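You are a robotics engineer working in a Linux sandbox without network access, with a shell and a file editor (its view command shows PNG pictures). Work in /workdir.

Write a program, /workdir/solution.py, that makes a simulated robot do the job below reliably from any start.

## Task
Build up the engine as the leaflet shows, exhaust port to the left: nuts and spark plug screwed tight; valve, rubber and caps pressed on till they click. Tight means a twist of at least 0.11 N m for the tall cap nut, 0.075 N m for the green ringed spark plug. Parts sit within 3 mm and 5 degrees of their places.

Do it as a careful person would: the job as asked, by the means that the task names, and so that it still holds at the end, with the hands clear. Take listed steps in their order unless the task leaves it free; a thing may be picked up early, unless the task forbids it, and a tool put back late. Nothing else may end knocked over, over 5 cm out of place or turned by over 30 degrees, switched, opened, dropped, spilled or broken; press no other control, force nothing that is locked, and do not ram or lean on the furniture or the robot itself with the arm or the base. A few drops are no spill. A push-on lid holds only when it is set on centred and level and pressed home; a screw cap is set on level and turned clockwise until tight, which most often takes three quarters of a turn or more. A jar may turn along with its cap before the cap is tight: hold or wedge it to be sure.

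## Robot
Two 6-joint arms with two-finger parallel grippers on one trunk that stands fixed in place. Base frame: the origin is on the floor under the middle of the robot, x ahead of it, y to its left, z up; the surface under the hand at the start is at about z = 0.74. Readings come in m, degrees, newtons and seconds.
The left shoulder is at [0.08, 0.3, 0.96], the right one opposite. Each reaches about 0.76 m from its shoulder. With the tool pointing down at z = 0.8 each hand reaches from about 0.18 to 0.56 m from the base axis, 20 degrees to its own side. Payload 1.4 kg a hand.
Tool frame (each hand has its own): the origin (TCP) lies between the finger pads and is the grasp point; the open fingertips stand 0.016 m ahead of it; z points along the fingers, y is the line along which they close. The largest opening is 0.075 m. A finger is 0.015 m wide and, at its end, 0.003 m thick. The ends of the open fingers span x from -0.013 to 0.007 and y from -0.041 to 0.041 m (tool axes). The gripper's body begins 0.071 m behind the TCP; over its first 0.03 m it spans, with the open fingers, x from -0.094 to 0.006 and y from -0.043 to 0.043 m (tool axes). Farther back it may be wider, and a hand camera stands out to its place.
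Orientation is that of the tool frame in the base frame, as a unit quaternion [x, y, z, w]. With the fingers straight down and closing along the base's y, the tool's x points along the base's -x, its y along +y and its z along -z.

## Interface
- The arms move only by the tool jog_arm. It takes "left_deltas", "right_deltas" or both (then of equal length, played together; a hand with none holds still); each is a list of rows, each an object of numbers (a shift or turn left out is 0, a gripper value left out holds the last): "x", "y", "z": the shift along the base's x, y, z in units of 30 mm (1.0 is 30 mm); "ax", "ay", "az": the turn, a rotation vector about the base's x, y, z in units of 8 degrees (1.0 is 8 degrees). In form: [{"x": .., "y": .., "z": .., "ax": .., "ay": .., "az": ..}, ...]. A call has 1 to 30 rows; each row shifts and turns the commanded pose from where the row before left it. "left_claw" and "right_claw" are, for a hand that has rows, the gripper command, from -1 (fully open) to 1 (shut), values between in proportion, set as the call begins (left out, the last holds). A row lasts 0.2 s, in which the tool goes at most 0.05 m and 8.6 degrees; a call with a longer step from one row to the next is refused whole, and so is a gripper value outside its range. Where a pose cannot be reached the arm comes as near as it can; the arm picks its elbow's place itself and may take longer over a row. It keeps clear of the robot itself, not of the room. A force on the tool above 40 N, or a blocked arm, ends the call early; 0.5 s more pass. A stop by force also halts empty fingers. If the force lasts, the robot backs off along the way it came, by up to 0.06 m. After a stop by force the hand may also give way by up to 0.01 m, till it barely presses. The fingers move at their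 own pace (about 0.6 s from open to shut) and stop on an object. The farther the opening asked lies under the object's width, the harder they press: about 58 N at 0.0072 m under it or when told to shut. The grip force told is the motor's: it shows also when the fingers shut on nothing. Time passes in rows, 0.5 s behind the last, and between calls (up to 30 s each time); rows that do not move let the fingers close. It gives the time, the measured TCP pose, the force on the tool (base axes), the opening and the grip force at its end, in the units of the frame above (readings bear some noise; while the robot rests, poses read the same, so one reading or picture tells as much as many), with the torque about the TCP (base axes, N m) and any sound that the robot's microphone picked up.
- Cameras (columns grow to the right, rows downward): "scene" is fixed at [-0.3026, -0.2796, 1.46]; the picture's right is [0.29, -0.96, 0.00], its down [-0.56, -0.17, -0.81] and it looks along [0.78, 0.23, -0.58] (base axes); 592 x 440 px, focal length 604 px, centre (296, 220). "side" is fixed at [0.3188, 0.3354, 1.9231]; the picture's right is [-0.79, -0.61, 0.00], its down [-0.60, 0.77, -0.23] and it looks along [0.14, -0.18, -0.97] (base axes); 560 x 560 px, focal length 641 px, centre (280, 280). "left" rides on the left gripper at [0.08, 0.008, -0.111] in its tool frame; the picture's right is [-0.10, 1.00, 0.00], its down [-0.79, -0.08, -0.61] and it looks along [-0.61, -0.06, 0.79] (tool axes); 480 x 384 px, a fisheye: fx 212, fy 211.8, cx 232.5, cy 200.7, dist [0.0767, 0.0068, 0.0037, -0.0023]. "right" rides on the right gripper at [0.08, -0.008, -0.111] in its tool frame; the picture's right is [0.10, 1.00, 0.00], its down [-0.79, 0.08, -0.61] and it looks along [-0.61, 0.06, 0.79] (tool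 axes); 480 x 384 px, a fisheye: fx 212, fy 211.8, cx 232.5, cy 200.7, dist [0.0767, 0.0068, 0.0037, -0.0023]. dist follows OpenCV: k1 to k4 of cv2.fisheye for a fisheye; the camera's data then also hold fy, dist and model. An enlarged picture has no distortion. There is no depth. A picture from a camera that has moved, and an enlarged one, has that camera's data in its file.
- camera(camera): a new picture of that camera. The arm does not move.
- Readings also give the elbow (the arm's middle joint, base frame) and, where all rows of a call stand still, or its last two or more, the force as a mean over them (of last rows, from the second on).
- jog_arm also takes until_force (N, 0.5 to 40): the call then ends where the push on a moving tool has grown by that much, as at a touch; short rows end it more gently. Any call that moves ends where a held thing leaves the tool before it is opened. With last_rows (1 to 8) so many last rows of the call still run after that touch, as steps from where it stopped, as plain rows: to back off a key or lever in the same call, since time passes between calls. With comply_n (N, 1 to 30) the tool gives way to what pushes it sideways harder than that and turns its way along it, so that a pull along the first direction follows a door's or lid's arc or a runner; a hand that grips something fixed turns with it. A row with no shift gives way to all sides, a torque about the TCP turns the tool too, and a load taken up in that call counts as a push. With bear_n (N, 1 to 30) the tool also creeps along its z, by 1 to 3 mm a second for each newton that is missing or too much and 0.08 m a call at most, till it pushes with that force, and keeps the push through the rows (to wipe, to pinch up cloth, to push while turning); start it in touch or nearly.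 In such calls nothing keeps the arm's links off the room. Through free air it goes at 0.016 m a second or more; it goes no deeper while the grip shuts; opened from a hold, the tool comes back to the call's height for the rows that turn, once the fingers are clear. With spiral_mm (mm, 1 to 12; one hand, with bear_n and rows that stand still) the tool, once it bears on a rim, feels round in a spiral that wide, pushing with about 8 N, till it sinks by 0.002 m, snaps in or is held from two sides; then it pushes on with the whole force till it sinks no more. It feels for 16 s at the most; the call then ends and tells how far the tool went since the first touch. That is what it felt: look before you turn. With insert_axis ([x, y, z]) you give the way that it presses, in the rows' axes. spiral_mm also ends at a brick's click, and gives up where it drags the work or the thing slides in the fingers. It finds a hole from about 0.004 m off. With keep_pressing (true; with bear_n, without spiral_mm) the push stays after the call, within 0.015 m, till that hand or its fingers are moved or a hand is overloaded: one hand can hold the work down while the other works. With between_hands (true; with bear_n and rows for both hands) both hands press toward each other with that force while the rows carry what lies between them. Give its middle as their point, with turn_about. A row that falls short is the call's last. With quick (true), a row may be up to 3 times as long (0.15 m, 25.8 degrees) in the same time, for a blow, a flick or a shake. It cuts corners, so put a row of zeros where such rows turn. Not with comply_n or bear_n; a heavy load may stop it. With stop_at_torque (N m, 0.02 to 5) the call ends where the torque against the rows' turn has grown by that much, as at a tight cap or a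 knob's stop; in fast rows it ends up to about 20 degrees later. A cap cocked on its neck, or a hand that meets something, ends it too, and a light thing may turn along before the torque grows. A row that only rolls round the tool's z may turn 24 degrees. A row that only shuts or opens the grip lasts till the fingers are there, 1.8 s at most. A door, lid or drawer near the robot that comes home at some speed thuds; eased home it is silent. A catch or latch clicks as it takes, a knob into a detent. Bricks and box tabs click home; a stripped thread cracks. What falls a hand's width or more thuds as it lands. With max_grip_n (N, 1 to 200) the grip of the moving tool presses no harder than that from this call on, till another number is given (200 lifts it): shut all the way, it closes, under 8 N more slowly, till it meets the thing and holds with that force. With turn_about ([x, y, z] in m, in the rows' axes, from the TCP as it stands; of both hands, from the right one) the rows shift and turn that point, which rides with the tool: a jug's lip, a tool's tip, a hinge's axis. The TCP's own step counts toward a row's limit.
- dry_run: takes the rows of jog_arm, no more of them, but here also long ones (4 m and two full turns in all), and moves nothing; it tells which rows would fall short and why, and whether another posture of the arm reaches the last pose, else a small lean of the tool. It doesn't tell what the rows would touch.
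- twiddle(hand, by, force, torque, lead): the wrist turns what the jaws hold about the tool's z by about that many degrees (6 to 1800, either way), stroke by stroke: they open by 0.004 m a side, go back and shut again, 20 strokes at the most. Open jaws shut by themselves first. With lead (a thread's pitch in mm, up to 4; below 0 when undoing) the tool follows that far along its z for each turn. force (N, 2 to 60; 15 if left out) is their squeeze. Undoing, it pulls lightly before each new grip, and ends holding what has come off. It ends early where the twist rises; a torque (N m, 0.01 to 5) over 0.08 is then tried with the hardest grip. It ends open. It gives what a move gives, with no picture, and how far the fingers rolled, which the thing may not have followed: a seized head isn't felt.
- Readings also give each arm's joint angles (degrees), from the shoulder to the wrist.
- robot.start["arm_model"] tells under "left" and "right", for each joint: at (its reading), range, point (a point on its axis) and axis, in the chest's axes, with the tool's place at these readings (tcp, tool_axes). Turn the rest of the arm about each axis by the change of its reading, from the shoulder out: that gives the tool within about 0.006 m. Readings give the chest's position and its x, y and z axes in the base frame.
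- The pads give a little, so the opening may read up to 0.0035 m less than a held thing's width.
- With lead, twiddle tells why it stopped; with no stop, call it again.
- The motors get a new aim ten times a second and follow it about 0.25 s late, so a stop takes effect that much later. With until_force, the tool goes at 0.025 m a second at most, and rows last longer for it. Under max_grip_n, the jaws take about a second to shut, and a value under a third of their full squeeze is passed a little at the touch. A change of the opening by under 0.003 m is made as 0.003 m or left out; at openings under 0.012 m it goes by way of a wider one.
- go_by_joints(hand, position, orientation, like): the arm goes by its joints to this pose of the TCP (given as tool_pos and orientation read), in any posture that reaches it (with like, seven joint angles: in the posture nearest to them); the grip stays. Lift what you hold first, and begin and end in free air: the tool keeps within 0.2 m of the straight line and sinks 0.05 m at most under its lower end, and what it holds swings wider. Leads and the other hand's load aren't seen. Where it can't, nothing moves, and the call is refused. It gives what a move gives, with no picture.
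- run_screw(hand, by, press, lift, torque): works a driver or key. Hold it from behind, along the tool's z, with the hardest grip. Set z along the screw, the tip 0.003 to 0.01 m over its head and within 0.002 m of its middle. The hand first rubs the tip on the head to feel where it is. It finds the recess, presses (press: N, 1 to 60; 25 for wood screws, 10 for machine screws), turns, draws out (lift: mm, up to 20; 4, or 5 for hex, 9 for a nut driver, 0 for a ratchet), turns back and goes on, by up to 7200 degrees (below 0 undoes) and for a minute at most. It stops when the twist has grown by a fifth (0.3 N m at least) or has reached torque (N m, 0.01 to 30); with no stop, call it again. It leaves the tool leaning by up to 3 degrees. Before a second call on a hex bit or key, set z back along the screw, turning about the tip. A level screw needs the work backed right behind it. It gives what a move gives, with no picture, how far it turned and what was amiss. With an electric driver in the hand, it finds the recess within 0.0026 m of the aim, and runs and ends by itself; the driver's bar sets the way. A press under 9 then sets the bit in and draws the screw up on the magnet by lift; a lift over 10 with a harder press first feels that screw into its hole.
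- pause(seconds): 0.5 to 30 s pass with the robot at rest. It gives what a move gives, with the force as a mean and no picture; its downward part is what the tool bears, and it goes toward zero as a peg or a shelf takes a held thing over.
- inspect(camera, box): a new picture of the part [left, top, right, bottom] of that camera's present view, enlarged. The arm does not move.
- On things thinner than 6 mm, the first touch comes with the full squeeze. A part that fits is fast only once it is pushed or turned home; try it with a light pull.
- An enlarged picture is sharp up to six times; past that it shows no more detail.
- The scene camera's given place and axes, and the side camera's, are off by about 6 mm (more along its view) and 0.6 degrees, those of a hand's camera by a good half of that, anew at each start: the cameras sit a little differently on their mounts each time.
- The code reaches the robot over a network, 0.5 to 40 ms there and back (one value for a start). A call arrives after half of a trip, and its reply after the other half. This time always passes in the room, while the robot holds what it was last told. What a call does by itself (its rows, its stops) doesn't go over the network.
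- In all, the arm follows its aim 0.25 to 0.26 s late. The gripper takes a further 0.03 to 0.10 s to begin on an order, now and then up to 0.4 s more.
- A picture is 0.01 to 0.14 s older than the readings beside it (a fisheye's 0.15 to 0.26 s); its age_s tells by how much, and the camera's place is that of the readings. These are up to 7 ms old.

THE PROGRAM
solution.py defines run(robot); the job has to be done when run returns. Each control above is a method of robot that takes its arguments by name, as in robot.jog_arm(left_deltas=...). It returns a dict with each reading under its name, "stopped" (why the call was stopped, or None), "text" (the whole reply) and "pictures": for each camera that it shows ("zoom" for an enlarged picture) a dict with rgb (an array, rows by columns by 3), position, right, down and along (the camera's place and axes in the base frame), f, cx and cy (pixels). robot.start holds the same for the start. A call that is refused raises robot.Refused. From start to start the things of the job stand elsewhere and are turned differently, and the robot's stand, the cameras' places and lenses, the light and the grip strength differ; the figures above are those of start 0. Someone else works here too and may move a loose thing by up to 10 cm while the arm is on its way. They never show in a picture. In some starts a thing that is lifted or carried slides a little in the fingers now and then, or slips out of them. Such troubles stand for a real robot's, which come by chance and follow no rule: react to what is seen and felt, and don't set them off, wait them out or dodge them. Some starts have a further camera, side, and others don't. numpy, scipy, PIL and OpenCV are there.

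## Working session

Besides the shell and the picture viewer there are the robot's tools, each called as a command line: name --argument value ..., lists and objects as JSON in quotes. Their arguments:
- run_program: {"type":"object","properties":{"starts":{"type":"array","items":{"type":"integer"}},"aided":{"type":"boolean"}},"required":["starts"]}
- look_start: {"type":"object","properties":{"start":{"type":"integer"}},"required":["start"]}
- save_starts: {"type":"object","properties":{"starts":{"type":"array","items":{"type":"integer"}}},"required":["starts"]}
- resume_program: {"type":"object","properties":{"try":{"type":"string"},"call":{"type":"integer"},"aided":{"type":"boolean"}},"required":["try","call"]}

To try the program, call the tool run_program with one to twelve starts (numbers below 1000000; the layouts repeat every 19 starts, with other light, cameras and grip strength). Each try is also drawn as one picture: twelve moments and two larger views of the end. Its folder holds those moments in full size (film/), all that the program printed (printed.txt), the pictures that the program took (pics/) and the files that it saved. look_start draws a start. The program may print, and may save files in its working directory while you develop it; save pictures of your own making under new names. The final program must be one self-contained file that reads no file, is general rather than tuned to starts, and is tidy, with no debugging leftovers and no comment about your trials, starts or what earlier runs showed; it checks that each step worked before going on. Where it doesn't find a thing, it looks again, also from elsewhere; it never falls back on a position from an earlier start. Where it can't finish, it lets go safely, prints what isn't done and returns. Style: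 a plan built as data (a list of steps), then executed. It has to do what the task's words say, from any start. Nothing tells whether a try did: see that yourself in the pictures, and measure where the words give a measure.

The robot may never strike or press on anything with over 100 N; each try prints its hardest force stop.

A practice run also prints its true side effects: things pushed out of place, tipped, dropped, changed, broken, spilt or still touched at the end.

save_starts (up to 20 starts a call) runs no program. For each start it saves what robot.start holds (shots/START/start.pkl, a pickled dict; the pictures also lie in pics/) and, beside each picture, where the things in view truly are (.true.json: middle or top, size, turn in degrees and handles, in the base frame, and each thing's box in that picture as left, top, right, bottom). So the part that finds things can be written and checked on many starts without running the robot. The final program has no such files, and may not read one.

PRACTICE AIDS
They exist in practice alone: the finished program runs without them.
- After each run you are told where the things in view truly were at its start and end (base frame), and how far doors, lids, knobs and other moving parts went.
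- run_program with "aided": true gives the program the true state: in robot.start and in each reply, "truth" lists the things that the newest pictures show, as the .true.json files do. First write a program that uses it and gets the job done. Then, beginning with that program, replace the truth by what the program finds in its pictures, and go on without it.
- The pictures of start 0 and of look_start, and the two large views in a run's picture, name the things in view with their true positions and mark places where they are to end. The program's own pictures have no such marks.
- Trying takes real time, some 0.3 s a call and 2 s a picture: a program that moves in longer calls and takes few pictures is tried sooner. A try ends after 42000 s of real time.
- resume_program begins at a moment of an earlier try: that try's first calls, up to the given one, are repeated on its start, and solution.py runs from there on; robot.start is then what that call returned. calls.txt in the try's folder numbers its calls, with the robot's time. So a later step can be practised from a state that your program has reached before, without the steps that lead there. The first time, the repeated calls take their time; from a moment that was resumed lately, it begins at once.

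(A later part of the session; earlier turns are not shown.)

```bash
cd /workdir/dev; cat src/h_skills.py src/i_plan.py src/j_job.py
```

```text
cat: src/h_skills.py: No such file or directory
cat: src/i_plan.py: No such file or directory
cat: src/j_job.py: No such file or directory
```

```bash
cd /workdir; wc src/*.py; cat src/h_skills.py
```

```text
   279   1289  10409 src/a_geometry.py
   262   1192   8748 src/b_shapes.py
   278   1750  13940 src/c_vision.py
   154   1139   8542 src/d_linkage.py
   498   3119  26105 src/e_arm.py
   187   1074   9360 src/f_start.py
   457   3372  25122 src/g_parts.py
   267   1848  15268 src/gr_finder.py
   166    992   8748 src/gs_survey.py
   427   2690  23118 src/h_skills.py
    24    282   1598 src/i_plan.py
   271   1513  13504 src/j_job.py
  3270  20260 164462 total


# ---------------------------------------------------------------- handling parts

def fingertips(point):
    """Poses of the hand in which the lowest edge of the fingertips is at a point."""
    yaw, lean = (a.ravel() * DEG for a in np.meshgrid(range(0, 360, 15), range(0, 60, 6)))
    R = stance(yaw, lean)
    edge = np.c_[FINGER_EDGE * np.minimum(lean / (15 * DEG), 1), 0 * lean, 16 + 0 * lean] * MM
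    return poses_of(point - (R @ edge[..., None])[..., 0], R)


def steepness(poses):
    return 2 * (1 + poses[:, 2, 2])


class Hands(Survey):
    """Taking parts up and putting them down."""

    def examine(self, arm, part, slack=0.012, doubt=0.005, twists=(0, -6, 6, -12, 12)):
        """Find a resting part again in a close picture. Gives its match, or None if other things hide it."""
        view, start = arm.picture(part.centre(), part.shape.radius + slack), part.T.copy()
        motions = [about(part.centre(), rot(Z * a * DEG)) for a in twists]
        if len(visible(view, part, self.covers(arm), 999)[0]) < 0.25 * len(visible(view, part, [], 999)[0]) + 10:
            return None
        match = refind(view, part, self.covers(arm), part.spun(motions), slack, np.array([doubt, doubt, 0.0015]),
                       (1.5 * DEG, 1.5 * DEG, 8 * DEG), np.eye(3))[0]
        trace('examine', part.name, match, G6(start, part.T))
        show(view, [part], 'examine')
        if match < 0.6:
            part.T = start
        return match

    def examine_load(self, arm, watched=False):
        """Find how the part sits in the fingers. Tells whether it was made out."""
        part, axes = arm.load, arm.hand.T[:3, :3]
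        if arm.has_lost():
            raise Trouble(f"the {part.name} has slipped out of the fingers")
        start, tips, best = part.T.copy(), apply(arm.hand.T, [0, 0, 0.01]), (0.5, part.T.copy())
        for slack, most, handicap in ((0.006, 12, 0), (0.016, 30, 0.06)):
            view = arm.picture(part.centre(), part.shape.radius + slack + 0.002)
            motions = [about(tips, rot(axes[:, 1] * a * DEG)) for a in sorted(range(-most, most + 1, 6), key=abs)]
            match = refind(view, part, [], part.spun(motions), slack, np.array([0.25, 0.1, 0.25]) * slack,
                           (2 * DEG, 5 * DEG, 3 * DEG), axes)[0]
            trace('load', part.name, match, G6(start, part.T), 'opening', arm.opening * 1000)
            show(view, [part], 'load')
            best = max(best, (match - handicap, part.T), key=lambda result: result[0])
            part.T = start
            if match > 0.72:
                break
        part.T = best[1]
        if watched:
            self.triangulate(arm)
        return best[0] > 0.5

    def triangulate(self, arm):
        """Find with the other arm's camera how far the load is from its own hand's camera."""
        part, view = arm.load, arm.other.picture(arm.load.centre(), arm.load.shape.radius + 0.015)
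        sight, start, results = unit(part.centre() - apply(arm.hand.T, arm.mount[:3, 3])), part.world(), []
        for far in (0, -2, 2, -4, 4, -6, 6, -8, 8):
            part.place(shifted(start, far * MM * sight))
            match, edges = fit([(view, part)], [part.doubt(0.7 * MM, 0.5 * DEG)], self.covers(arm.other), MM)[0]
            results.append((match * min(edges / 25, 1) - 0.01 * abs(far), part.world()))
        match, T = max(results, key=lambda result: result[0])
        trace('triangulate', np.array([m for m, _ in results]))
        part.place(T if match > 0.6 else start)

    def get_level(self, arm, point):
        """Learn from a wide picture of the big things round a point how high the hand is."""
        view = arm.picture(point, 0.16)
        bodies = [body for body in self.things(BLOCK, BOARD, RACK) if norm(body.centre() - point) < 0.2]
        free = [arm.hand.doubt(0.002, 0.005)] + [body.doubt((0.003, 0.003, 1e-5), (1e-5, 1e-5, 0.02)) for body in bodies]
        fit([(view, body) for body in bodies + [self.engine]], free, self.covers(arm), reach=6 * MM)
        trace('level', G6(arm.hand.prior, arm.hand.T))
        arm.learn()

    def grasp(self, move, part, force):
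        """Shut the fingers on a part, with a look at it from several heights on the way down."""
        arm, start, way = move.arm, part.T, exit_way(part.T @ move.grasp)

        def tool(height):
            return shifted(part.spun_to(start) @ move.grasp, height * way)

        arm.other.park()
        arm.jaws(move.opening)
        heights = [0.08, HOVER, 0.014]
        path, room = arm.postures(np.array([tool(height) for height in np.linspace(0.08, HOVER, 4)]))
        if room.min() < 2 * DEG or arm.free(path) < 2 * MM:
            del heights[0]
        arm.travel(arm.postures(tool(heights[0]))[0], rest=3)
        self.get_level(arm, part.centre())
        seen = False
        for height in heights:
            if height < heights[0]:
                arm.glide(tool(height), step=0.007, rest=3, free=True)
            match = self.examine(arm, part, *((0.004, 0.001) if seen else (0.012, 0.002)))
            if match is not None and match < 0.6 and seen:
                match = self.examine(arm, part, 0.012, 0.002)
            if match is not None and match < (0.42 if seen else 0.6) and height <= HOVER:
                raise Trouble(f"the {part.name} is not where it was")
            seen |= match is not None and match >= 0.6
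        arm.glide(tool(MM), step=0.005)
        thin = part.shape.high[2] < 3 * MM
        arm.settle(tool(-0.5 * MM * thin))
        if thin and gap(tool(0), arm.hand.T)[2] > 0.4 * MM:
            arm.sink(arm.hand.T[:3, 3], gap(tool(0), arm.hand.T)[2] + 0.6 * MM)
        arm.jaws(0, force, rows=7)
        trace('grip', arm.opening * 1000, 'of', move.width * 1000, arm.reply[arm.side + '_grasp_force'], G6(tool(0), arm.hand.T))
        if not 0.55 * move.width < arm.opening < move.width + (9 if move.drag else 4) * MM:
            arm.jaws(move.opening, rows=4)
            arm.glide(shifted(arm.hand.T, HOVER * way), step=0.008)
            raise Trouble(f"the fingers have missed the {part.name}")
        return (inv(arm.hand.T) @ tool(0))[1, 3] * Y

    def take(self, move, part):
        """Pick a part up. Tells whether it was made out in the fingers."""
        arm, way = move.arm, exit_way(part.T @ move.grasp)
        centring = self.grasp(move, part, part.kind.grip)
        part.T, part.parent = shifted(move.skew @ inv(arm.hand.T) @ part.T, -centring), arm.hand
        arm.load, arm.gripped = part, arm.opening
        arm.glide(shifted(arm.hand.T, HOVER * way), step=0.008, rest=3)
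        arm.retreat()
        return self.examine_load(arm)

    def drag(self, move, part):
        """Slide a part over the bench to where it can be picked up."""
        arm = move.arm
        self.grasp(move, part, 20)
        self.examine(arm, part, 0.02, twists=range(-36, 37, 6))
        motions = way_nearer(arm, part)
        poses, pull = motions @ arm.hand.T, unit(apply(motions[-1], part.centre()) - part.centre())
        path = arm.divided([arm.q, *arm.postures(poses)[0]], 0.008, 3 * DEG)[1:]
        trace('drag', pull, G6(part.T, motions[-1] @ part.T), len(path))
        arm.follow(path, push=np.outer(np.linspace(1, 0.5, len(path)), arm.leaning(0.7 * part.kind.weight * pull, poses[0, :3, 3])))
        trace('dragged', arm.opening * 1000, G6(poses[-1], arm.hand.T))
        if arm.opening > 0.5 * move.width:
            part.T = motions[-1] @ part.T
        arm.play([arm.q] * 2)
        arm.jaws(move.opening, rows=4)
        arm.glide(shifted(arm.hand.T, HOVER * exit_way(arm.hand.T)), step=0.006)
        arm.retreat()

    def release(self, arm, rise=HOVER, margin=3 * MM):
        arm.load.hand_over(None)
        arm.load = None
        arm.play([arm.q] * 2)
        arm.jaws(min(arm.opening + 2 * margin + 1.5 * MM, MOST_OPEN), rows=4)
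        arm.glide(shifted(arm.hand.T, rise * exit_way(arm.hand.T)), step=0.006, rest=3)

    def put_down(self, arm, planned=None):
        """Set the load on the bench: as planned, if the hold allows it."""
        part = arm.load
        for _ in range(3):
            spin = None if planned is None else Station(arm, part, planned, taking=False).best()
            T, hold = way_down(arm) if spin is None else planned @ spin, part.T
            arm.travel(arm.postures(shifted(T, 0.025 * Z) @ inv(hold))[0], rest=3)
            self.examine_load(arm)
            T = T @ inv(part.spun_to(hold)) @ part.T
            if norm(between(hold, part.spun_to(hold)) * np.repeat([1, 0.04], 3)) < 4 * MM:
                break
        self.get_level(arm, T[:3, 3])
        arm.glide(shifted(T, 4 * MM * Z) @ inv(part.T), step=0.007, rest=0)
        arm.glide(shifted(T, -4 * MM * Z) @ inv(part.T), step=0.002)
        trace('put down', spin is not None, G6(T, part.world()))
        self.release(arm, margin=5 * MM)
        part.T = pose((*part.T[:2, 3], T[2, 3]), T[:3, :3])

    def recover(self):
        """Bring both hands into the open, and empty."""
        for arm in self.arms:
            if arm.load is not None:
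                arm.play([arm.q] * 3)
            if arm.has_lost():
                arm.load.hand_over(None)
                arm.load = None
            if arm.load is None and arm.reply[arm.side + "_grasp_force"] > 4:
                arm.jaws(min(arm.opening + 0.008, MOST_OPEN), rows=4)
            arm.retreat()
        for arm in self.arms:
            if arm.load is not None:
                arm.other.park()
                self.put_down(arm)


# ---------------------------------------------------------------- fitting parts

class Fitter(Hands):
    """Work at the engine."""

    def __init__(self, robot):
        super().__init__(robot)
        self.tips = None

    def marks(self, point):
        """The things on the engine by which a camera finds its place near a point."""
        self.tips = self.tips or Body("tips", stud_tips_shape(), np.eye(4), self.engine)
        return [self.engine, self.tips] + [body for body in self.room.bodies if getattr(body, "fitted", False)
                                           and norm(body.centre() - point) < 0.07 + 1.5 * body.shape.radius]

    def wide_view(self, arm, point):
        """A picture of a point and of much of the engine."""
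        view = arm.picture((point + self.place(30, 0, 70)) / 2, 0.11)
        view.covers += self.covers(arm)
        return view

    def orient(self, arm, point):
        """Learn from a wide picture of the engine where the hand is."""
        view = self.wide_view(arm, point)
        fit([(view, body) for body in self.marks(point)], [arm.hand.doubt(0.003, 0.01)], reach=6 * MM)
        trace('orient', arm.side, G6(arm.hand.prior, arm.hand.T))
        arm.learn()

    def watch(self, arm, mouth, path):
        """Bring the other arm's camera to where it sees a mouth from the side. Tells whether it got there."""
        part, point = arm.load, mouth[:3, 3]
        hand = Frame(shifted(mouth, 3 * MM * Z) @ inv(part.T))
        bodies = [Body(body.name, body.shape, body.T, hand) for body in arm.cover()]
        bodies += [body for body in self.room.bodies if body is not part]
        ahead = unit(point - apply(hand.T, arm.mount[:3, 3]))
        held = Body(part.name, part.shape, part.T, hand)

        def want(eyes):
            return 6 * (unit(point - eyes) @ ahead) ** 2

        def sees(eye):
            points = apply(held.world(), part.shape.outline(apply(inv(held.world()), eye))[0])
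            points = points[thinned(len(points), 200)]
            points = points[unhidden(eye, points, [held], held)]
            rim = point + level(polygon(4 * MM, 6), 1.5 * MM)
            return unhidden(eye, points, bodies).mean() > 0.35 and unhidden(eye, rim, bodies).mean() > 0.8

        return arm.other.face(point, (0.19, 0.3), (10, 42), want, sees, path)

    def line_up(self, arm, point, watched):
        """Find how the load stands to the engine, from a wide picture and close ones. Gives the load's match."""
        part, marks, arms = arm.load, self.marks(point), [arm, arm.other][:1 + watched]
        if arm.has_lost():
            raise Trouble(f"the {part.name} has slipped out of the fingers")
        wide = self.wide_view(arm, point)
        views = [one.picture((point + part.centre()) / 2, max(0.04, part.shape.radius + 0.005)) for one in arms]
        free = [arm.hand.doubt(0.002, 0.007), arm.other.hand.doubt(0.0005, 0.001)]
        free += [part.doubt((0.002, 0.0006, 0.002), (1 * DEG, 3 * DEG, 2 * DEG), arm.hand.T[:3, :3])]
        free += [body.doubt(0.3 * MM, 0.4 * DEG) for body in marks[2:]]
        for view in views:
            view.covers += self.covers(view.arm)
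        overall = [(wide, body) for body in marks]
        fit(overall, [arm.hand], reach=6 * MM)
        fit([(view, body) for view in views for body in marks] + overall, free, reach=1.5 * MM)
        fit([(view, part) for view in views], [part], reach=3 * MM)
        results = fit([(view, body) for body in [part] + marks for view in views] + overall, free, reach=MM)
        trace('line up', np.array(results[:3 * len(views)]).T[0], G6(arm.hand.prior, arm.hand.T)[:3], 'part', G6(part.prior, part.T), 'sd', np.sqrt(np.diag(part.spread))[:3] * 1000)
        for view in views: show(view, [part] + marks, 'line up')
        arm.learn()
        arm.other.hand.T = arm.other.hand.prior
        return min(match for match, edges in results[:len(views)] + [(1, 99)] if edges > 20)

    def align(self, arm, mouth, play, watched):
        """Bring the load in line with a pose some millimetres under it. Gives its height over that pose."""
        part = arm.load
        lever = float(np.clip(part.shape.radius, 0.018, 0.04))
        for count in range(13):
            if self.line_up(arm, mouth()[:3, 3], watched) < 0.5:
                self.examine_load(arm, watched)
            way, error = arm.sinking(part.world()[:3, 3]), gap(part.world(), part.over(mouth()))
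            height = -error[2]
            shoulder = arm.linkage.jacobian(arm.q, part.world()[:3, 3])[:, 1]
            error -= shoulder * error[2] / shoulder[2]
            trace('off', error[:2] * 1000, 'height', height * 1000, error[3:] / DEG)
            if not 2.5 * MM < height < 10 * MM:
                error[:3] += way * (height - 6 * MM) / -way[2]
            error[3:5] *= max(0, 1 - 1.7 * DEG / max(norm(error[3:5]), 1e-9))
            weights = np.diag([1, 1, 1, lever, lever, lever if part.kind.order else 0])
            weights[:3, :3] -= 0.7 * np.outer(way, way)
            if count == 12 or norm(weights @ error) < play * (1 + count / 16):
                return height
            if norm(weights @ error) > 5 * MM:
                self.bring_to(arm, mouth(), 7 * MM)
            else:
                arm.nudge_by(error, part.world()[:3, 3], weights)

    def bring_to(self, arm, T, height, **options):
        arm.glide(shifted(arm.load.over(T), height * Z) @ inv(arm.load.T), step=0.005, **options)

    def depth_in(self, arm, mouth, watched):
        """How deep the load is in an opening; below zero if it is not in line with it."""
        if self.line_up(arm, mouth()[:3, 3], watched) < 0.5:
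            self.examine_load(arm, watched)
        error = gap(arm.load.over(mouth()), arm.load.world())
        way = arm.sinking(arm.load.world()[:3, 3])
        trace('lowered', error * np.repeat([1000, 1 / DEG], 3))
        astray = min(norm(error[:2]), norm(error[:2] - way[:2] * error[2] / way[2]))
        return max(-error[2], 0) if astray < 2.5 * MM else -astray

    def insert(self, arm, mouth, step, watched, free):
        """Bring the load over a pose at which it enters an opening, and lower it into that."""
        part = arm.load
        for _ in range(4):
            self.orient(arm, mouth()[:3, 3])
            if free:
                self.examine_load(arm)
            self.bring_to(arm, mouth(), 7.5 * MM, free=free)
            height = self.align(arm, mouth, step.play * MM, watched)
            arm.sink(part.world()[:3, 3], height + step.depth * MM)
            depth = self.depth_in(arm, mouth, watched)
            if 0 <= depth < step.enough * MM:
                arm.shake(part.world()[:3, 3], 1.3 * MM, 0, step.push)
                depth = self.depth_in(arm, mouth, watched)
            if depth >= step.enough * MM:
                return
            self.bring_to(arm, mouth(), 12 * MM)
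        raise Trouble(f"the {part.name} does not go on")

    def locate(self, arm, part, poses):
        """Find which of these poses, roughly, a part on the engine has. Tells whether it has one."""
        point, eyes = apply(poses[0], part.shape.middle), []
        covers = [body for body in self.room.bodies if body is not part]
        points = apply(poses[0], part.shape.edges[thinned(len(part.shape.edges), 60), :3])
        for count in range(3):
            if count and not any(one.other.park() or one.face(
                    point, (0.17 + part.shape.radius, 0.3 + part.shape.radius), (25, 75),
                    lambda ahead: sum(5 * np.exp(-np.sum((ahead - eye) ** 2, 1) / 0.12 ** 2) for eye in eyes),
                    lambda eye: unhidden(eye, points, covers).mean() > 0.3) for one in [arm]):
                arm = arm.other
                continue
            self.orient(arm, point)
            view, results = arm.picture(point, part.shape.radius + 0.015), []
            eyes.append(view.eye())
            for T in poses:
                part.place(T)
                fit([(view, part)], [part.doubt(2 * MM, 4 * DEG)], self.covers(arm), reach=3 * MM)
                match, edges = fit([(view, part)], [part], self.covers(arm), MM)[0]
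                results.append((match * min(edges / 25, 1), part.world()))
            match, T = max(results, key=lambda result: result[0])
            part.place(T if match > 0.62 else poses[0])
            trace('locate', part.name, np.array([m for m, _ in results]), G6(poses[0], T))
            show(view, [part], 'locate', self.covers(arm))
            if match > 0.62:
                return True
        return False

    def touch(self, part, spot, opening, dislike=lambda poses: 0):
        """Set the fingertips of one hand on a spot of a part, given in the part's frame. Gives the arm."""
        point = apply(part.world(), spot)
        poses = fingertips(point + MM * Z)
        rise = max(HOVER, self.place(0, 0, STUD_TOP + 10)[2] - point[2]) if opening == STRADDLE else HOVER
        arm, T = best_touch(self.arms, poses, steepness(poses) + dislike(poses), opening, [part], rise)
        if arm is None:
            raise Trouble(f"no hand reaches the {part.name}")
        arm.other.park()
        arm.jaws(opening, 20, rows=3)
        arm.travel(arm.postures(shifted(T, rise * Z))[0], rest=3)
        self.orient(arm, point)
        arm.glide(shifted(T, 5 * MM * Z), step=0.008, free=True)
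        self.orient(arm, point)
        arm.settle(shifted(T, 4 * MM * Z))
        arm.sink(point, 7 * MM)
        return arm

    def stroke(self, part, seat, thread):
        """The arm and the hand poses of the longest clockwise stroke that can be made on a seated part."""
        options = []
        for arm, lean in itertools.product(self.arms, range(24, 72, 6)):
            hold = pinch((0, 0, thread.height), Y, 0, 3, [lean])[0][0]
            yaws = heading(seat[:3, 3] - arm.linkage.foot) - np.arange(-120, 121, 5) * DEG
            poses = poses_of(seat[:3, 3], turns(2, yaws)) @ hold
            q, room = arm.linkage.readings(poses)
            room = np.minimum(room, arm.linkage.readings(poses_of(poses[:, :3, 3] + 0.012 * Z, poses[:, :3, :3]))[1])
            gaps = np.array([arm.clearance(one[None], thread.opening, [part]) if r > 0 else -1 for one, r in zip(q, room)])
            costs = 2 * np.exp(-np.maximum(room, 0) / (5 * DEG)) + np.exp(-np.maximum(gaps, -MM) / (1.5 * MM))
            costs[(room < 3 * DEG) | (gaps < -MM)] = np.inf
            for steps in (24, 18, 12):
                windows = np.lib.stride_tricks.sliding_window_view(costs, steps + 1).max(1)
                first = int(windows.argmin())
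                if windows[first] < np.inf:
                    options.append((24 / steps + lean / 90 + windows[first], arm, poses[first:first + steps + 1]))
        if not options:
            raise Trouble(f"no hand can turn the {part.name}")
        return min(options, key=lambda option: option[0])[1:]

    def gauge(self, arm, part, seat):
        """How high a part on its thread stands over its seat."""
        self.orient(arm, seat[:3, 3])
        view, start = arm.picture(part.centre(), part.shape.radius + 0.01), part.world()
        part.place(pose((*seat[:2, 3], start[2, 3]), swing(start[:3, 2], Z) @ start[:3, :3]))
        match = refind(view, part, self.covers(arm), part.spun([np.eye(4)]), 0.005, np.array([0.0005, 0.0005, 0.003]),
                       (2 * DEG, 2 * DEG, 10 * DEG), np.eye(3))[0]
        show(view, [part], 'gauge')
        trace('gauge', match, gap(seat, part.world())[:3] * 1000, 'tilt', angle(part.world()[:3, 2], Z) / DEG, 'phase', heading(part.world()[:3, 0]) / DEG % 60)
        if match < 0.55:
            part.place(start)
            raise Trouble(f"the {part.name} is not to be seen on its thread")
        return gap(seat, part.world())[2]

    def screw(self, part, seat, thread):
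        """Turn a part that stands on its thread till the fingers slip on it. Tells whether it is tight."""
        arm, poses = self.stroke(part, seat, thread)
        trace('stroke', arm.side, len(poses), angle(poses[0, :3, 2], -Z) / DEG)
        arm.other.park()
        arm.jaws(thread.opening)
        height = gap(seat, part.world())[2]
        rise = (part.shape.high[2] - thread.height * MM + 0.02) * Z
        arm.travel(arm.postures(shifted(poses[0], height * Z + rise))[0], rest=3)

        def path():
            return arm.postures(poses_of(poses[:, :3, 3] + height * Z, poses[:, :3, :3]))[0]

        def turn_once(**claw):
            twists = []
            for piece, options in ((path()[1:-6], claw), (path()[-6:], {})):
                arm.follow(piece, rest=1, push=arm.leaning(-2 * Z, seat[:3, 3]), **options)
                twists.append(arm.reply[arm.side + "_ft_torque"][2])
                trace('  twist', twists[-1], arm.opening * 1000, arm.reply[arm.side + '_grasp_force'], np.array(arm.reply[arm.side + '_ft_force']))
            arm.follow(path()[-2::-2], wait=4, **arm.claw(thread.opening))
            return np.array(twists)

        height = self.gauge(arm, part, seat)
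        arm.glide(shifted(poses[0], height * Z), step=0.006)
        idle, slips = turn_once(), 0
        for count in range(1, 40 * 24 // len(poses)):
            twist = np.max(turn_once(wait=7, **arm.claw(0, thread.grip)) - idle)
            slips = slips + 1 if twist > thread.twist else 0
            if slips >= 2 or count % 4 == 0:
                height = self.gauge(arm, part, seat)
            if slips >= 2 and height < 1.2 * MM or slips == 8:
                break
        arm.glide(shifted(arm.hand.T, rise), step=0.008)
        return slips >= 2 and height < 2.5 * MM
```

```bash
cd /workdir; cat src/i_plan.py src/j_job.py; cat dev/main.py
```

```text
# ---------------------------------------------------------------- the plan

# Each step puts a part on its seat, a point in the frame of the part that bears it. At each of its gates (heights
# over the seat) the part enters something: it is lined up to within its play, and lowered by a depth, or at least
# by enough; where it sticks, it is stirred under a push. The fingers take it so low over the seat, and then
# finish the work. Lengths are in mm, the push is in N.
Step = collections.namedtuple("Step", "kind bearer seat gates play depth enough push low finish")

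PLAN = [
    Step(OIL_CAP, None, (140, -12, 77.8), [10.2], 0.6, 6, 1.3, 6, 0, "press"),
    Step(VALVE, None, (86, 0, 62), [26], 0.8, 12, 6, 4, 0, "press"),
    Step(RUBBER, VALVE, (0, 0, 34), [10], 0.7, 7, 3.5, 9, 0, "press"),
    *[Step(DOWEL, None, (x, y, 87), [STUD_TOP - 87], 0.65, 7, 3, 3, 6, "drop") for x, y in STUDS[:2]],
    Step(BASE_GASKET, None, (0, 0, DECK), [STUD_TOP - DECK], 0.9, 7, 3, 2, 48, "aim"),
    Step(BARREL, None, (0, 0, 83.5), [STUD_TOP - 93.5, 48.7, 10], 1.0, 7, 3, 4, 0, "bed"),
    Step(HEAD_GASKET, None, (0, 0, 157.5), [STUD_TOP - 157.5], 0.55, 7, 3, 2, 6, "drop"),
    Step(HEAD, None, (0, 0, 159), [STUD_TOP - 159], 0.7, 7, 3, 4, 0, "bed"),
    *[Step(WASHER, None, (x, y, 171), [STUD_TOP - 171], 0.5, 4.5, 2.2, 3, 9.5, "drop") for x, y in STUDS],
    *[Step(NUT, None, (x, y, 173.5), [STUD_TOP - 173.5], 0.6, 6, 2, 3, 2, "screw") for x, y in STUDS],
    Step(PLUG, HEAD, (0, 0, 0), [12], 0.8, 6, 2, 3, 3, "screw"),
    Step(PLUG_CAP, PLUG, (0, 0, 35), [34], 0.7, 7, 3.5, 7, 0, "press"),
]


# ---------------------------------------------------------------- carrying the plan out

class Job(Fitter):
    """Does the steps of a plan, checks each, and tries again where one goes wrong."""

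    def __init__(self, robot):
        super().__init__(robot)
        self.done, self.part, self.placed, self.clicked = 0, None, False, False

    def seat(self, step, spin=np.eye(4), height=0.0):
        """The pose of a step's part, so many mm over its seat."""
        bearer = self.engine if step.bearer is None else self.things(step.bearer)[0]
        return pose(apply(bearer.world(), np.array(step.seat) * MM) + height * MM * Z, self.engine.T[:3, :3]) @ spin

    def goal(self, step, part, arm):
        """The station at which an arm fits a part."""
        point = self.seat(step)[:3, 3]

        def extra(arm, poses):
            cost = steepness(poses) * (step.finish == "press")
            if step.finish == "screw":
                cost += np.minimum(((np.arccos(-poses[:, 2, 2]) - 36 * DEG) / (25 * DEG)) ** 2 + (poses[:, 2, 0] > 0), 1.5)
                cost += sum(0.4 * (arm.linkage.readings(about(point, rot(-Z * a)) @ poses)[1] < 3 * DEG) for a in (0.7, 1.5))
            return cost

        return Station(arm, part, self.seat(step, height=step.low), self.headroom(step), False, extra)

    def headroom(self, step):
        return (step.gates[0] - step.low) * MM + 0.02

    def moves(self, step, part):
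        return plan_moves(self.arms, part, [self.goal(step, part, arm).screen() for arm in self.arms])

    # ---- getting a part into the hand

    def renew(self, part):
        """Have a close look at a loose part, and look for it if it has gone."""
        return self.look_at(part) or self.search(part.kind, part.centre())

    def choose(self, step):
        """The part to take next, which may be one that is in the way, and the move for it."""
        if not self.loose(step.kind):
            self.search(step.kind, None if self.part is None else self.part.centre())
        parts, options = self.loose(step.kind), []
        for part in sorted(parts, key=lambda one: (one is not self.part, norm(one.centre() - self.engine.centre()))):
            options.append((self.moves(step, part)[1] if len(parts) > 1 else 0, part))
            if options[-1][0] < 2 * REGRASP_COST + 2:
                break
        part = min(options, key=lambda option: option[0])[1]
        self.part = self.renew(part)
        self.part.shunned = part.shunned
        moves, cost = self.moves(step, self.part)
        trace('plan', self.part.name, cost, describe(self, moves))
        arm = self.nearest_arm(self.part.centre())
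        if step.kind.drags.any() and (not moves or cost > 4 and norm((self.part.centre() - arm.linkage.foot)[:2]) > 0.64):
            moves = [move for move in [plan_drag(arm, self.part)] if move] or moves
            trace('drag plan', describe(self, moves))
        if moves:
            return self.part, moves[0]
        return self.clear_way(step, self.part)

    def clear_way(self, step, part):
        """A loose part that keeps the hands from another, and the move that takes it aside."""
        others = [body for body in self.room.bodies if isinstance(getattr(body, "kind", None), Kind)
                  and not body.fitted and body is not part and norm(body.centre() - part.centre()) < 0.2]
        for other in sorted(others, key=lambda body: norm(body.centre() - part.centre()) - body.shape.radius):
            self.room.bodies.remove(other)
            helps = self.moves(step, part)[0]
            self.room.bodies.append(other)
            if helps and plan_aside(self.arms, other):
                other = self.renew(other)
                move = plan_aside(self.arms, other)
                if move:
                    return other, move
        raise Trouble(f"no hand can get at the {part.name}")

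    def fetch(self, step):
        """Take a step's part, putting it down on the way where need be. Gives the arm and the part's spin."""
        for _ in range(7):
            part, move = self.choose(step)
            try:
                seen = self.drag(move, part) if move.drag else self.take(move, part)
            except Trouble:
                holds = part.kind.holds
                part.shunned = part.shunned + np.exp(-np.sum((holds - holds[move.hold]) ** 2, (1, 2)) / 0.15)
                raise
            if move.drag:
                continue
            spin = self.goal(step, part, move.arm).best() if move.final and seen else None
            if spin is not None:
                return move.arm, spin
            self.put_down(move.arm, None if move.final else move.goal)
        raise Trouble(f"no hold on the {step.kind.name} serves")

    # ---- putting it on

    def put_on(self, step, arm, spin):
        """Take the load to its seat and let it go there."""
        part, gate = arm.load, step.gates[0]
        for _ in range(3):
            hold = part.T
            high = self.seat(step, spin, gate + (45 if part.kind.weight else 22))
            arm.travel(arm.postures(high @ inv(hold))[0], rest=3)
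            self.examine_load(arm)
            spin = spin @ inv(part.spun_to(hold)) @ part.T
            if norm(between(hold, part.spun_to(hold)) * np.repeat([1, 0.04], 3)) < 3 * MM:
                break
            spin = self.goal(step, part, arm).best()
            if spin is None:
                raise Trouble(f"the {part.name} has shifted in the fingers")
        way = [self.seat(step, spin, height) @ inv(part.T) for height in np.linspace(step.low, gate + 40, 4)]
        watched = self.watch(arm, self.seat(step, spin, gate), arm.postures(np.array(way))[0])
        trace('watched', watched)
        if watched:
            self.orient(arm.other, self.seat(step, spin, gate)[:3, 3])
        clicks = arm.clicks
        for gate in step.gates:
            self.insert(arm, lambda: self.seat(step, spin, gate), step, watched, gate == step.gates[0])
        finish = {"drop": self.drop, "aim": self.aim, "bed": self.bed, "press": self.press, "screw": self.start}
        try:
            finish[step.finish](step, arm, spin, watched, clicks)
        except Trouble as trouble:
            print(f"{part.name}: {trouble}")
        self.clicked = arm.clicks > clicks
        if step.finish == "press" and not self.clicked:
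            if self.depth_in(arm, lambda: self.seat(step, spin, gate), watched) < step.enough * MM:
                raise Trouble(f"the {part.name} has not gone in")
        self.placed = True
        self.release(arm, max(self.headroom(step), HOVER))
        return arm

    def drop(self, step, arm, spin, watched, clicks):
        if gap(self.seat(step), arm.load.world())[2] > (step.low + 3) * MM:
            self.bring_to(arm, self.seat(step, spin), step.low * MM)

    def aim(self, step, arm, spin, watched, clicks):
        self.bring_to(arm, self.seat(step, spin), (step.low + 2) * MM)
        self.align(arm, lambda: self.seat(step, spin, step.low - 4), 0.55 * MM, watched)

    def bed(self, step, arm, spin, watched, clicks):
        part = arm.load
        self.bring_to(arm, self.seat(step, spin), -2 * MM)
        for force in (3, 5, 7, 9):
            self.line_up(arm, part.world()[:3, 3], watched)
            trace('bed', G6(self.seat(step, spin), part.world()))
            if self.standing(step, part) < 1.5 * MM:
                break
            arm.shake(part.centre(), 2 * MM, 4 * DEG, force + part.kind.weight / 2)

    def press(self, step, arm, spin, watched, clicks):
        part = arm.load
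        if gap(self.seat(step), part.world())[2] > 6 * MM:
            self.bring_to(arm, self.seat(step, spin), 2 * MM)
        arm.jaws(0, rows=3)
        for force in (12, 20, 28, 36):
            if arm.clicks > clicks:
                break
            arm.press(part.world()[:3, 3], force)
            trace('press', force, arm.clicks, G6(self.seat(step, spin), part.world()), said(arm.reply))

    def start(self, step, arm, spin, watched, clicks):
        """Set the load on its thread, and turn it as far as the arm can."""
        part, point = arm.load, self.seat(step)[:3, 3]
        arm.sink(part.world()[:3, 3], 3 * MM)
        arm.other.park()
        path, room = arm.postures(np.array([about(point, rot(-Z * a * DEG)) @ arm.hand.T for a in range(5, 125, 5)]))
        able = [room > 3 * DEG and arm.clearance(q[None], arm.opening + 0.008, [part]) > 0 for q, room in zip(path, room)]
        count = (able + [False]).index(False)
        trace('start', count * 5, G6(self.seat(step, spin), part.world()))
        if count:
            arm.follow(path[:count], rest=1, push=arm.leaning(-2 * Z, point))

    # ---- seeing that it is home

    def standing(self, step, part):
        """How high the highest point of a part's base is over its seat."""
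        base = level(polygon(0.7 * part.shape.high[0], 8), 0)
        return float(apply(part.world(), base)[:, 2].max() - self.seat(step)[2, 3])

    def secure(self, step, arm):
        """See that the part which has been let go is home, and help it there if it is not."""
        part = self.part
        if step.finish == "screw":
            if not self.screw(part, self.seat(step), THREADS[part.kind]):
                raise Trouble(f"the {part.name} is not tight")
            return
        spin = min(part.kind.spins, key=lambda spin: norm(gap(self.seat(step, spin), part.world())[3:]))
        for force in (25, 35, 45, 55, None):
            if not self.locate(arm, part, self.hangs(step, spin)):
                self.placed = False
                raise Trouble(f"the {part.name} is not at its seat")
            height = self.standing(step, part)
            trace('standing', height * 1000, self.clicked)
            if height < 2.5 * MM and (self.clicked or step.finish != "press" or force is None):
                return
            if force is not None:
                arm = self.thumb(part, force) if step.finish == "press" else self.tamp(step, part, spin)
        raise Trouble(f"the {part.name} does not go home")

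    def hangs(self, step, spin):
        """The seat, and the poses in which a part may hang over it."""
        poses = [self.seat(step, spin, height) for height in (0, 4, 8, 11)]
        if step.kind.order == 4:
            across = self.engine.T[:3, :3] @ unit(X - Y)
            poses += [about(poses[1][:3, 3], rot(across * way * 7 * DEG)) @ self.seat(step, spin, 5.5) for way in (1, -1)]
        return poses

    def thumb(self, part, force):
        """Press on the top of a part with the fingertips."""
        top = part.shape.high[2] * Z
        arm = self.touch(part, top, PRESS_OPENINGS.get(part.kind, 0.0))
        clicks = arm.clicks
        arm.press(apply(part.world(), top), force)
        trace('thumb', force, said(arm.reply))
        self.clicked |= arm.clicks > clicks
        arm.glide(shifted(arm.hand.T, HOVER * Z), step=0.008, rest=3)
        return arm

    def tamp(self, step, part, spin):
        """Push a hanging part down and towards its place, with a finger on each side of the stud where it is highest."""
        seat, top = self.seat(step, spin), min(part.shape.high[2], 0.012 if part.kind is HEAD else 1)
        spots = [apply(inv(seat), self.place(x, y)) * [1, 1, 0] + top * Z for x, y in STUDS]
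        spot = max((spot for spot in spots if norm(spot[:2]) < part.shape.radius), key=lambda spot: apply(part.world(), spot)[2])
        point, out = apply(part.world(), spot), unit((apply(seat, spot) - self.place(0, 0)) * [1, 1, 0])
        arm = self.touch(part, spot, STRADDLE if part.kind is not DOWEL else 0.008, lambda poses: 2 * (poses[:, :3, 1] @ out) ** 2)
        way = (apply(seat, spot) - point) * [1, 1, 0]
        way += MM * unit(way)
        path = arm.postures(np.array([shifted(arm.hand.T, way * share) for share in np.linspace(0.2, 1, 5)]))[0]
        arm.follow(path, push=arm.leaning(-1.5 * Z, point))
        arm.play([arm.q])
        arm.glide(shifted(arm.hand.T, HOVER * Z), step=0.008, rest=3)
        arm.retreat()
        return arm

    # ---- the whole

    def do(self, step):
        """Do one step. Tells whether that worked."""
        self.part, self.placed, arm = None, False, self.arms[0]
        for _ in range(ATTEMPTS):
            try:
                self.recover()
                if not self.placed:
                    arm = self.put_on(step, *self.fetch(step))
                    checkpoint(self, 'placed ' + step.kind.name)
                self.secure(step, arm)
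            except Trouble as trouble:
                print(f"{step.kind.name}: {trouble}")
                checkpoint(self, 'trouble')
                continue
            T = self.part.world()
            self.part.place(pose((*T[:2, 3], self.seat(step)[2, 3] if step.kind is not PLUG_CAP else T[2, 3]), swing(T[:3, 2], Z) @ T[:3, :3]))
            self.part.hand_over(self.engine)
            self.part.fitted = True
            return True
        return False

    def prepare(self):
        self.get_bearings()
        checkpoint(self, 'bearings')
        self.survey(self.bench_cells())
        if any(len(self.things(sort)) < sort.count for group in BIG_THINGS + SMALL_THINGS for sort in group):
            self.survey(self.bench_cells(), (0.26, 0.36))
        checkpoint(self, 'surveyed')

    def work(self, plan):
        while self.done < len(plan) and self.do(plan[self.done]):
            self.done += 1
            checkpoint(self, f'done {self.done} {plan[self.done - 1].kind.name}')
def upgrade(e):
    for a in e.arms:
        if not hasattr(a,'tugged'): a.tugged=np.zeros(6);a.boost=TUG
def script(robot,e):
    global STATE
    QUIET.update(['cand','found','mount'])
    if e is None:
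        e=STATE=Job(robot);e.prepare()
        print('found',[(b.name,(apply(inv(e.engine.T),b.centre())*1000).round().tolist(),round(angle(b.T[:3,2],Z)/DEG),round(float(b.merit),2)) for b in e.room.bodies[1:]])
    failed=[]
    while e.done<min(len(PLAN),LAST):
        e.work(PLAN[:LAST])
        if e.done<min(len(PLAN),LAST):
            kind=PLAN[e.done].kind;failed.append((e.done,kind.name));print('FAILED',failed)
            if kind in (BARREL,HEAD,PLUG) or len(failed)>3: break
            e.done+=1+(kind is VALVE)
    e.recover()
    for a in e.arms: a.park()
    print('END',e.done,failed)
LAST=99
ATTEMPTS=3
```

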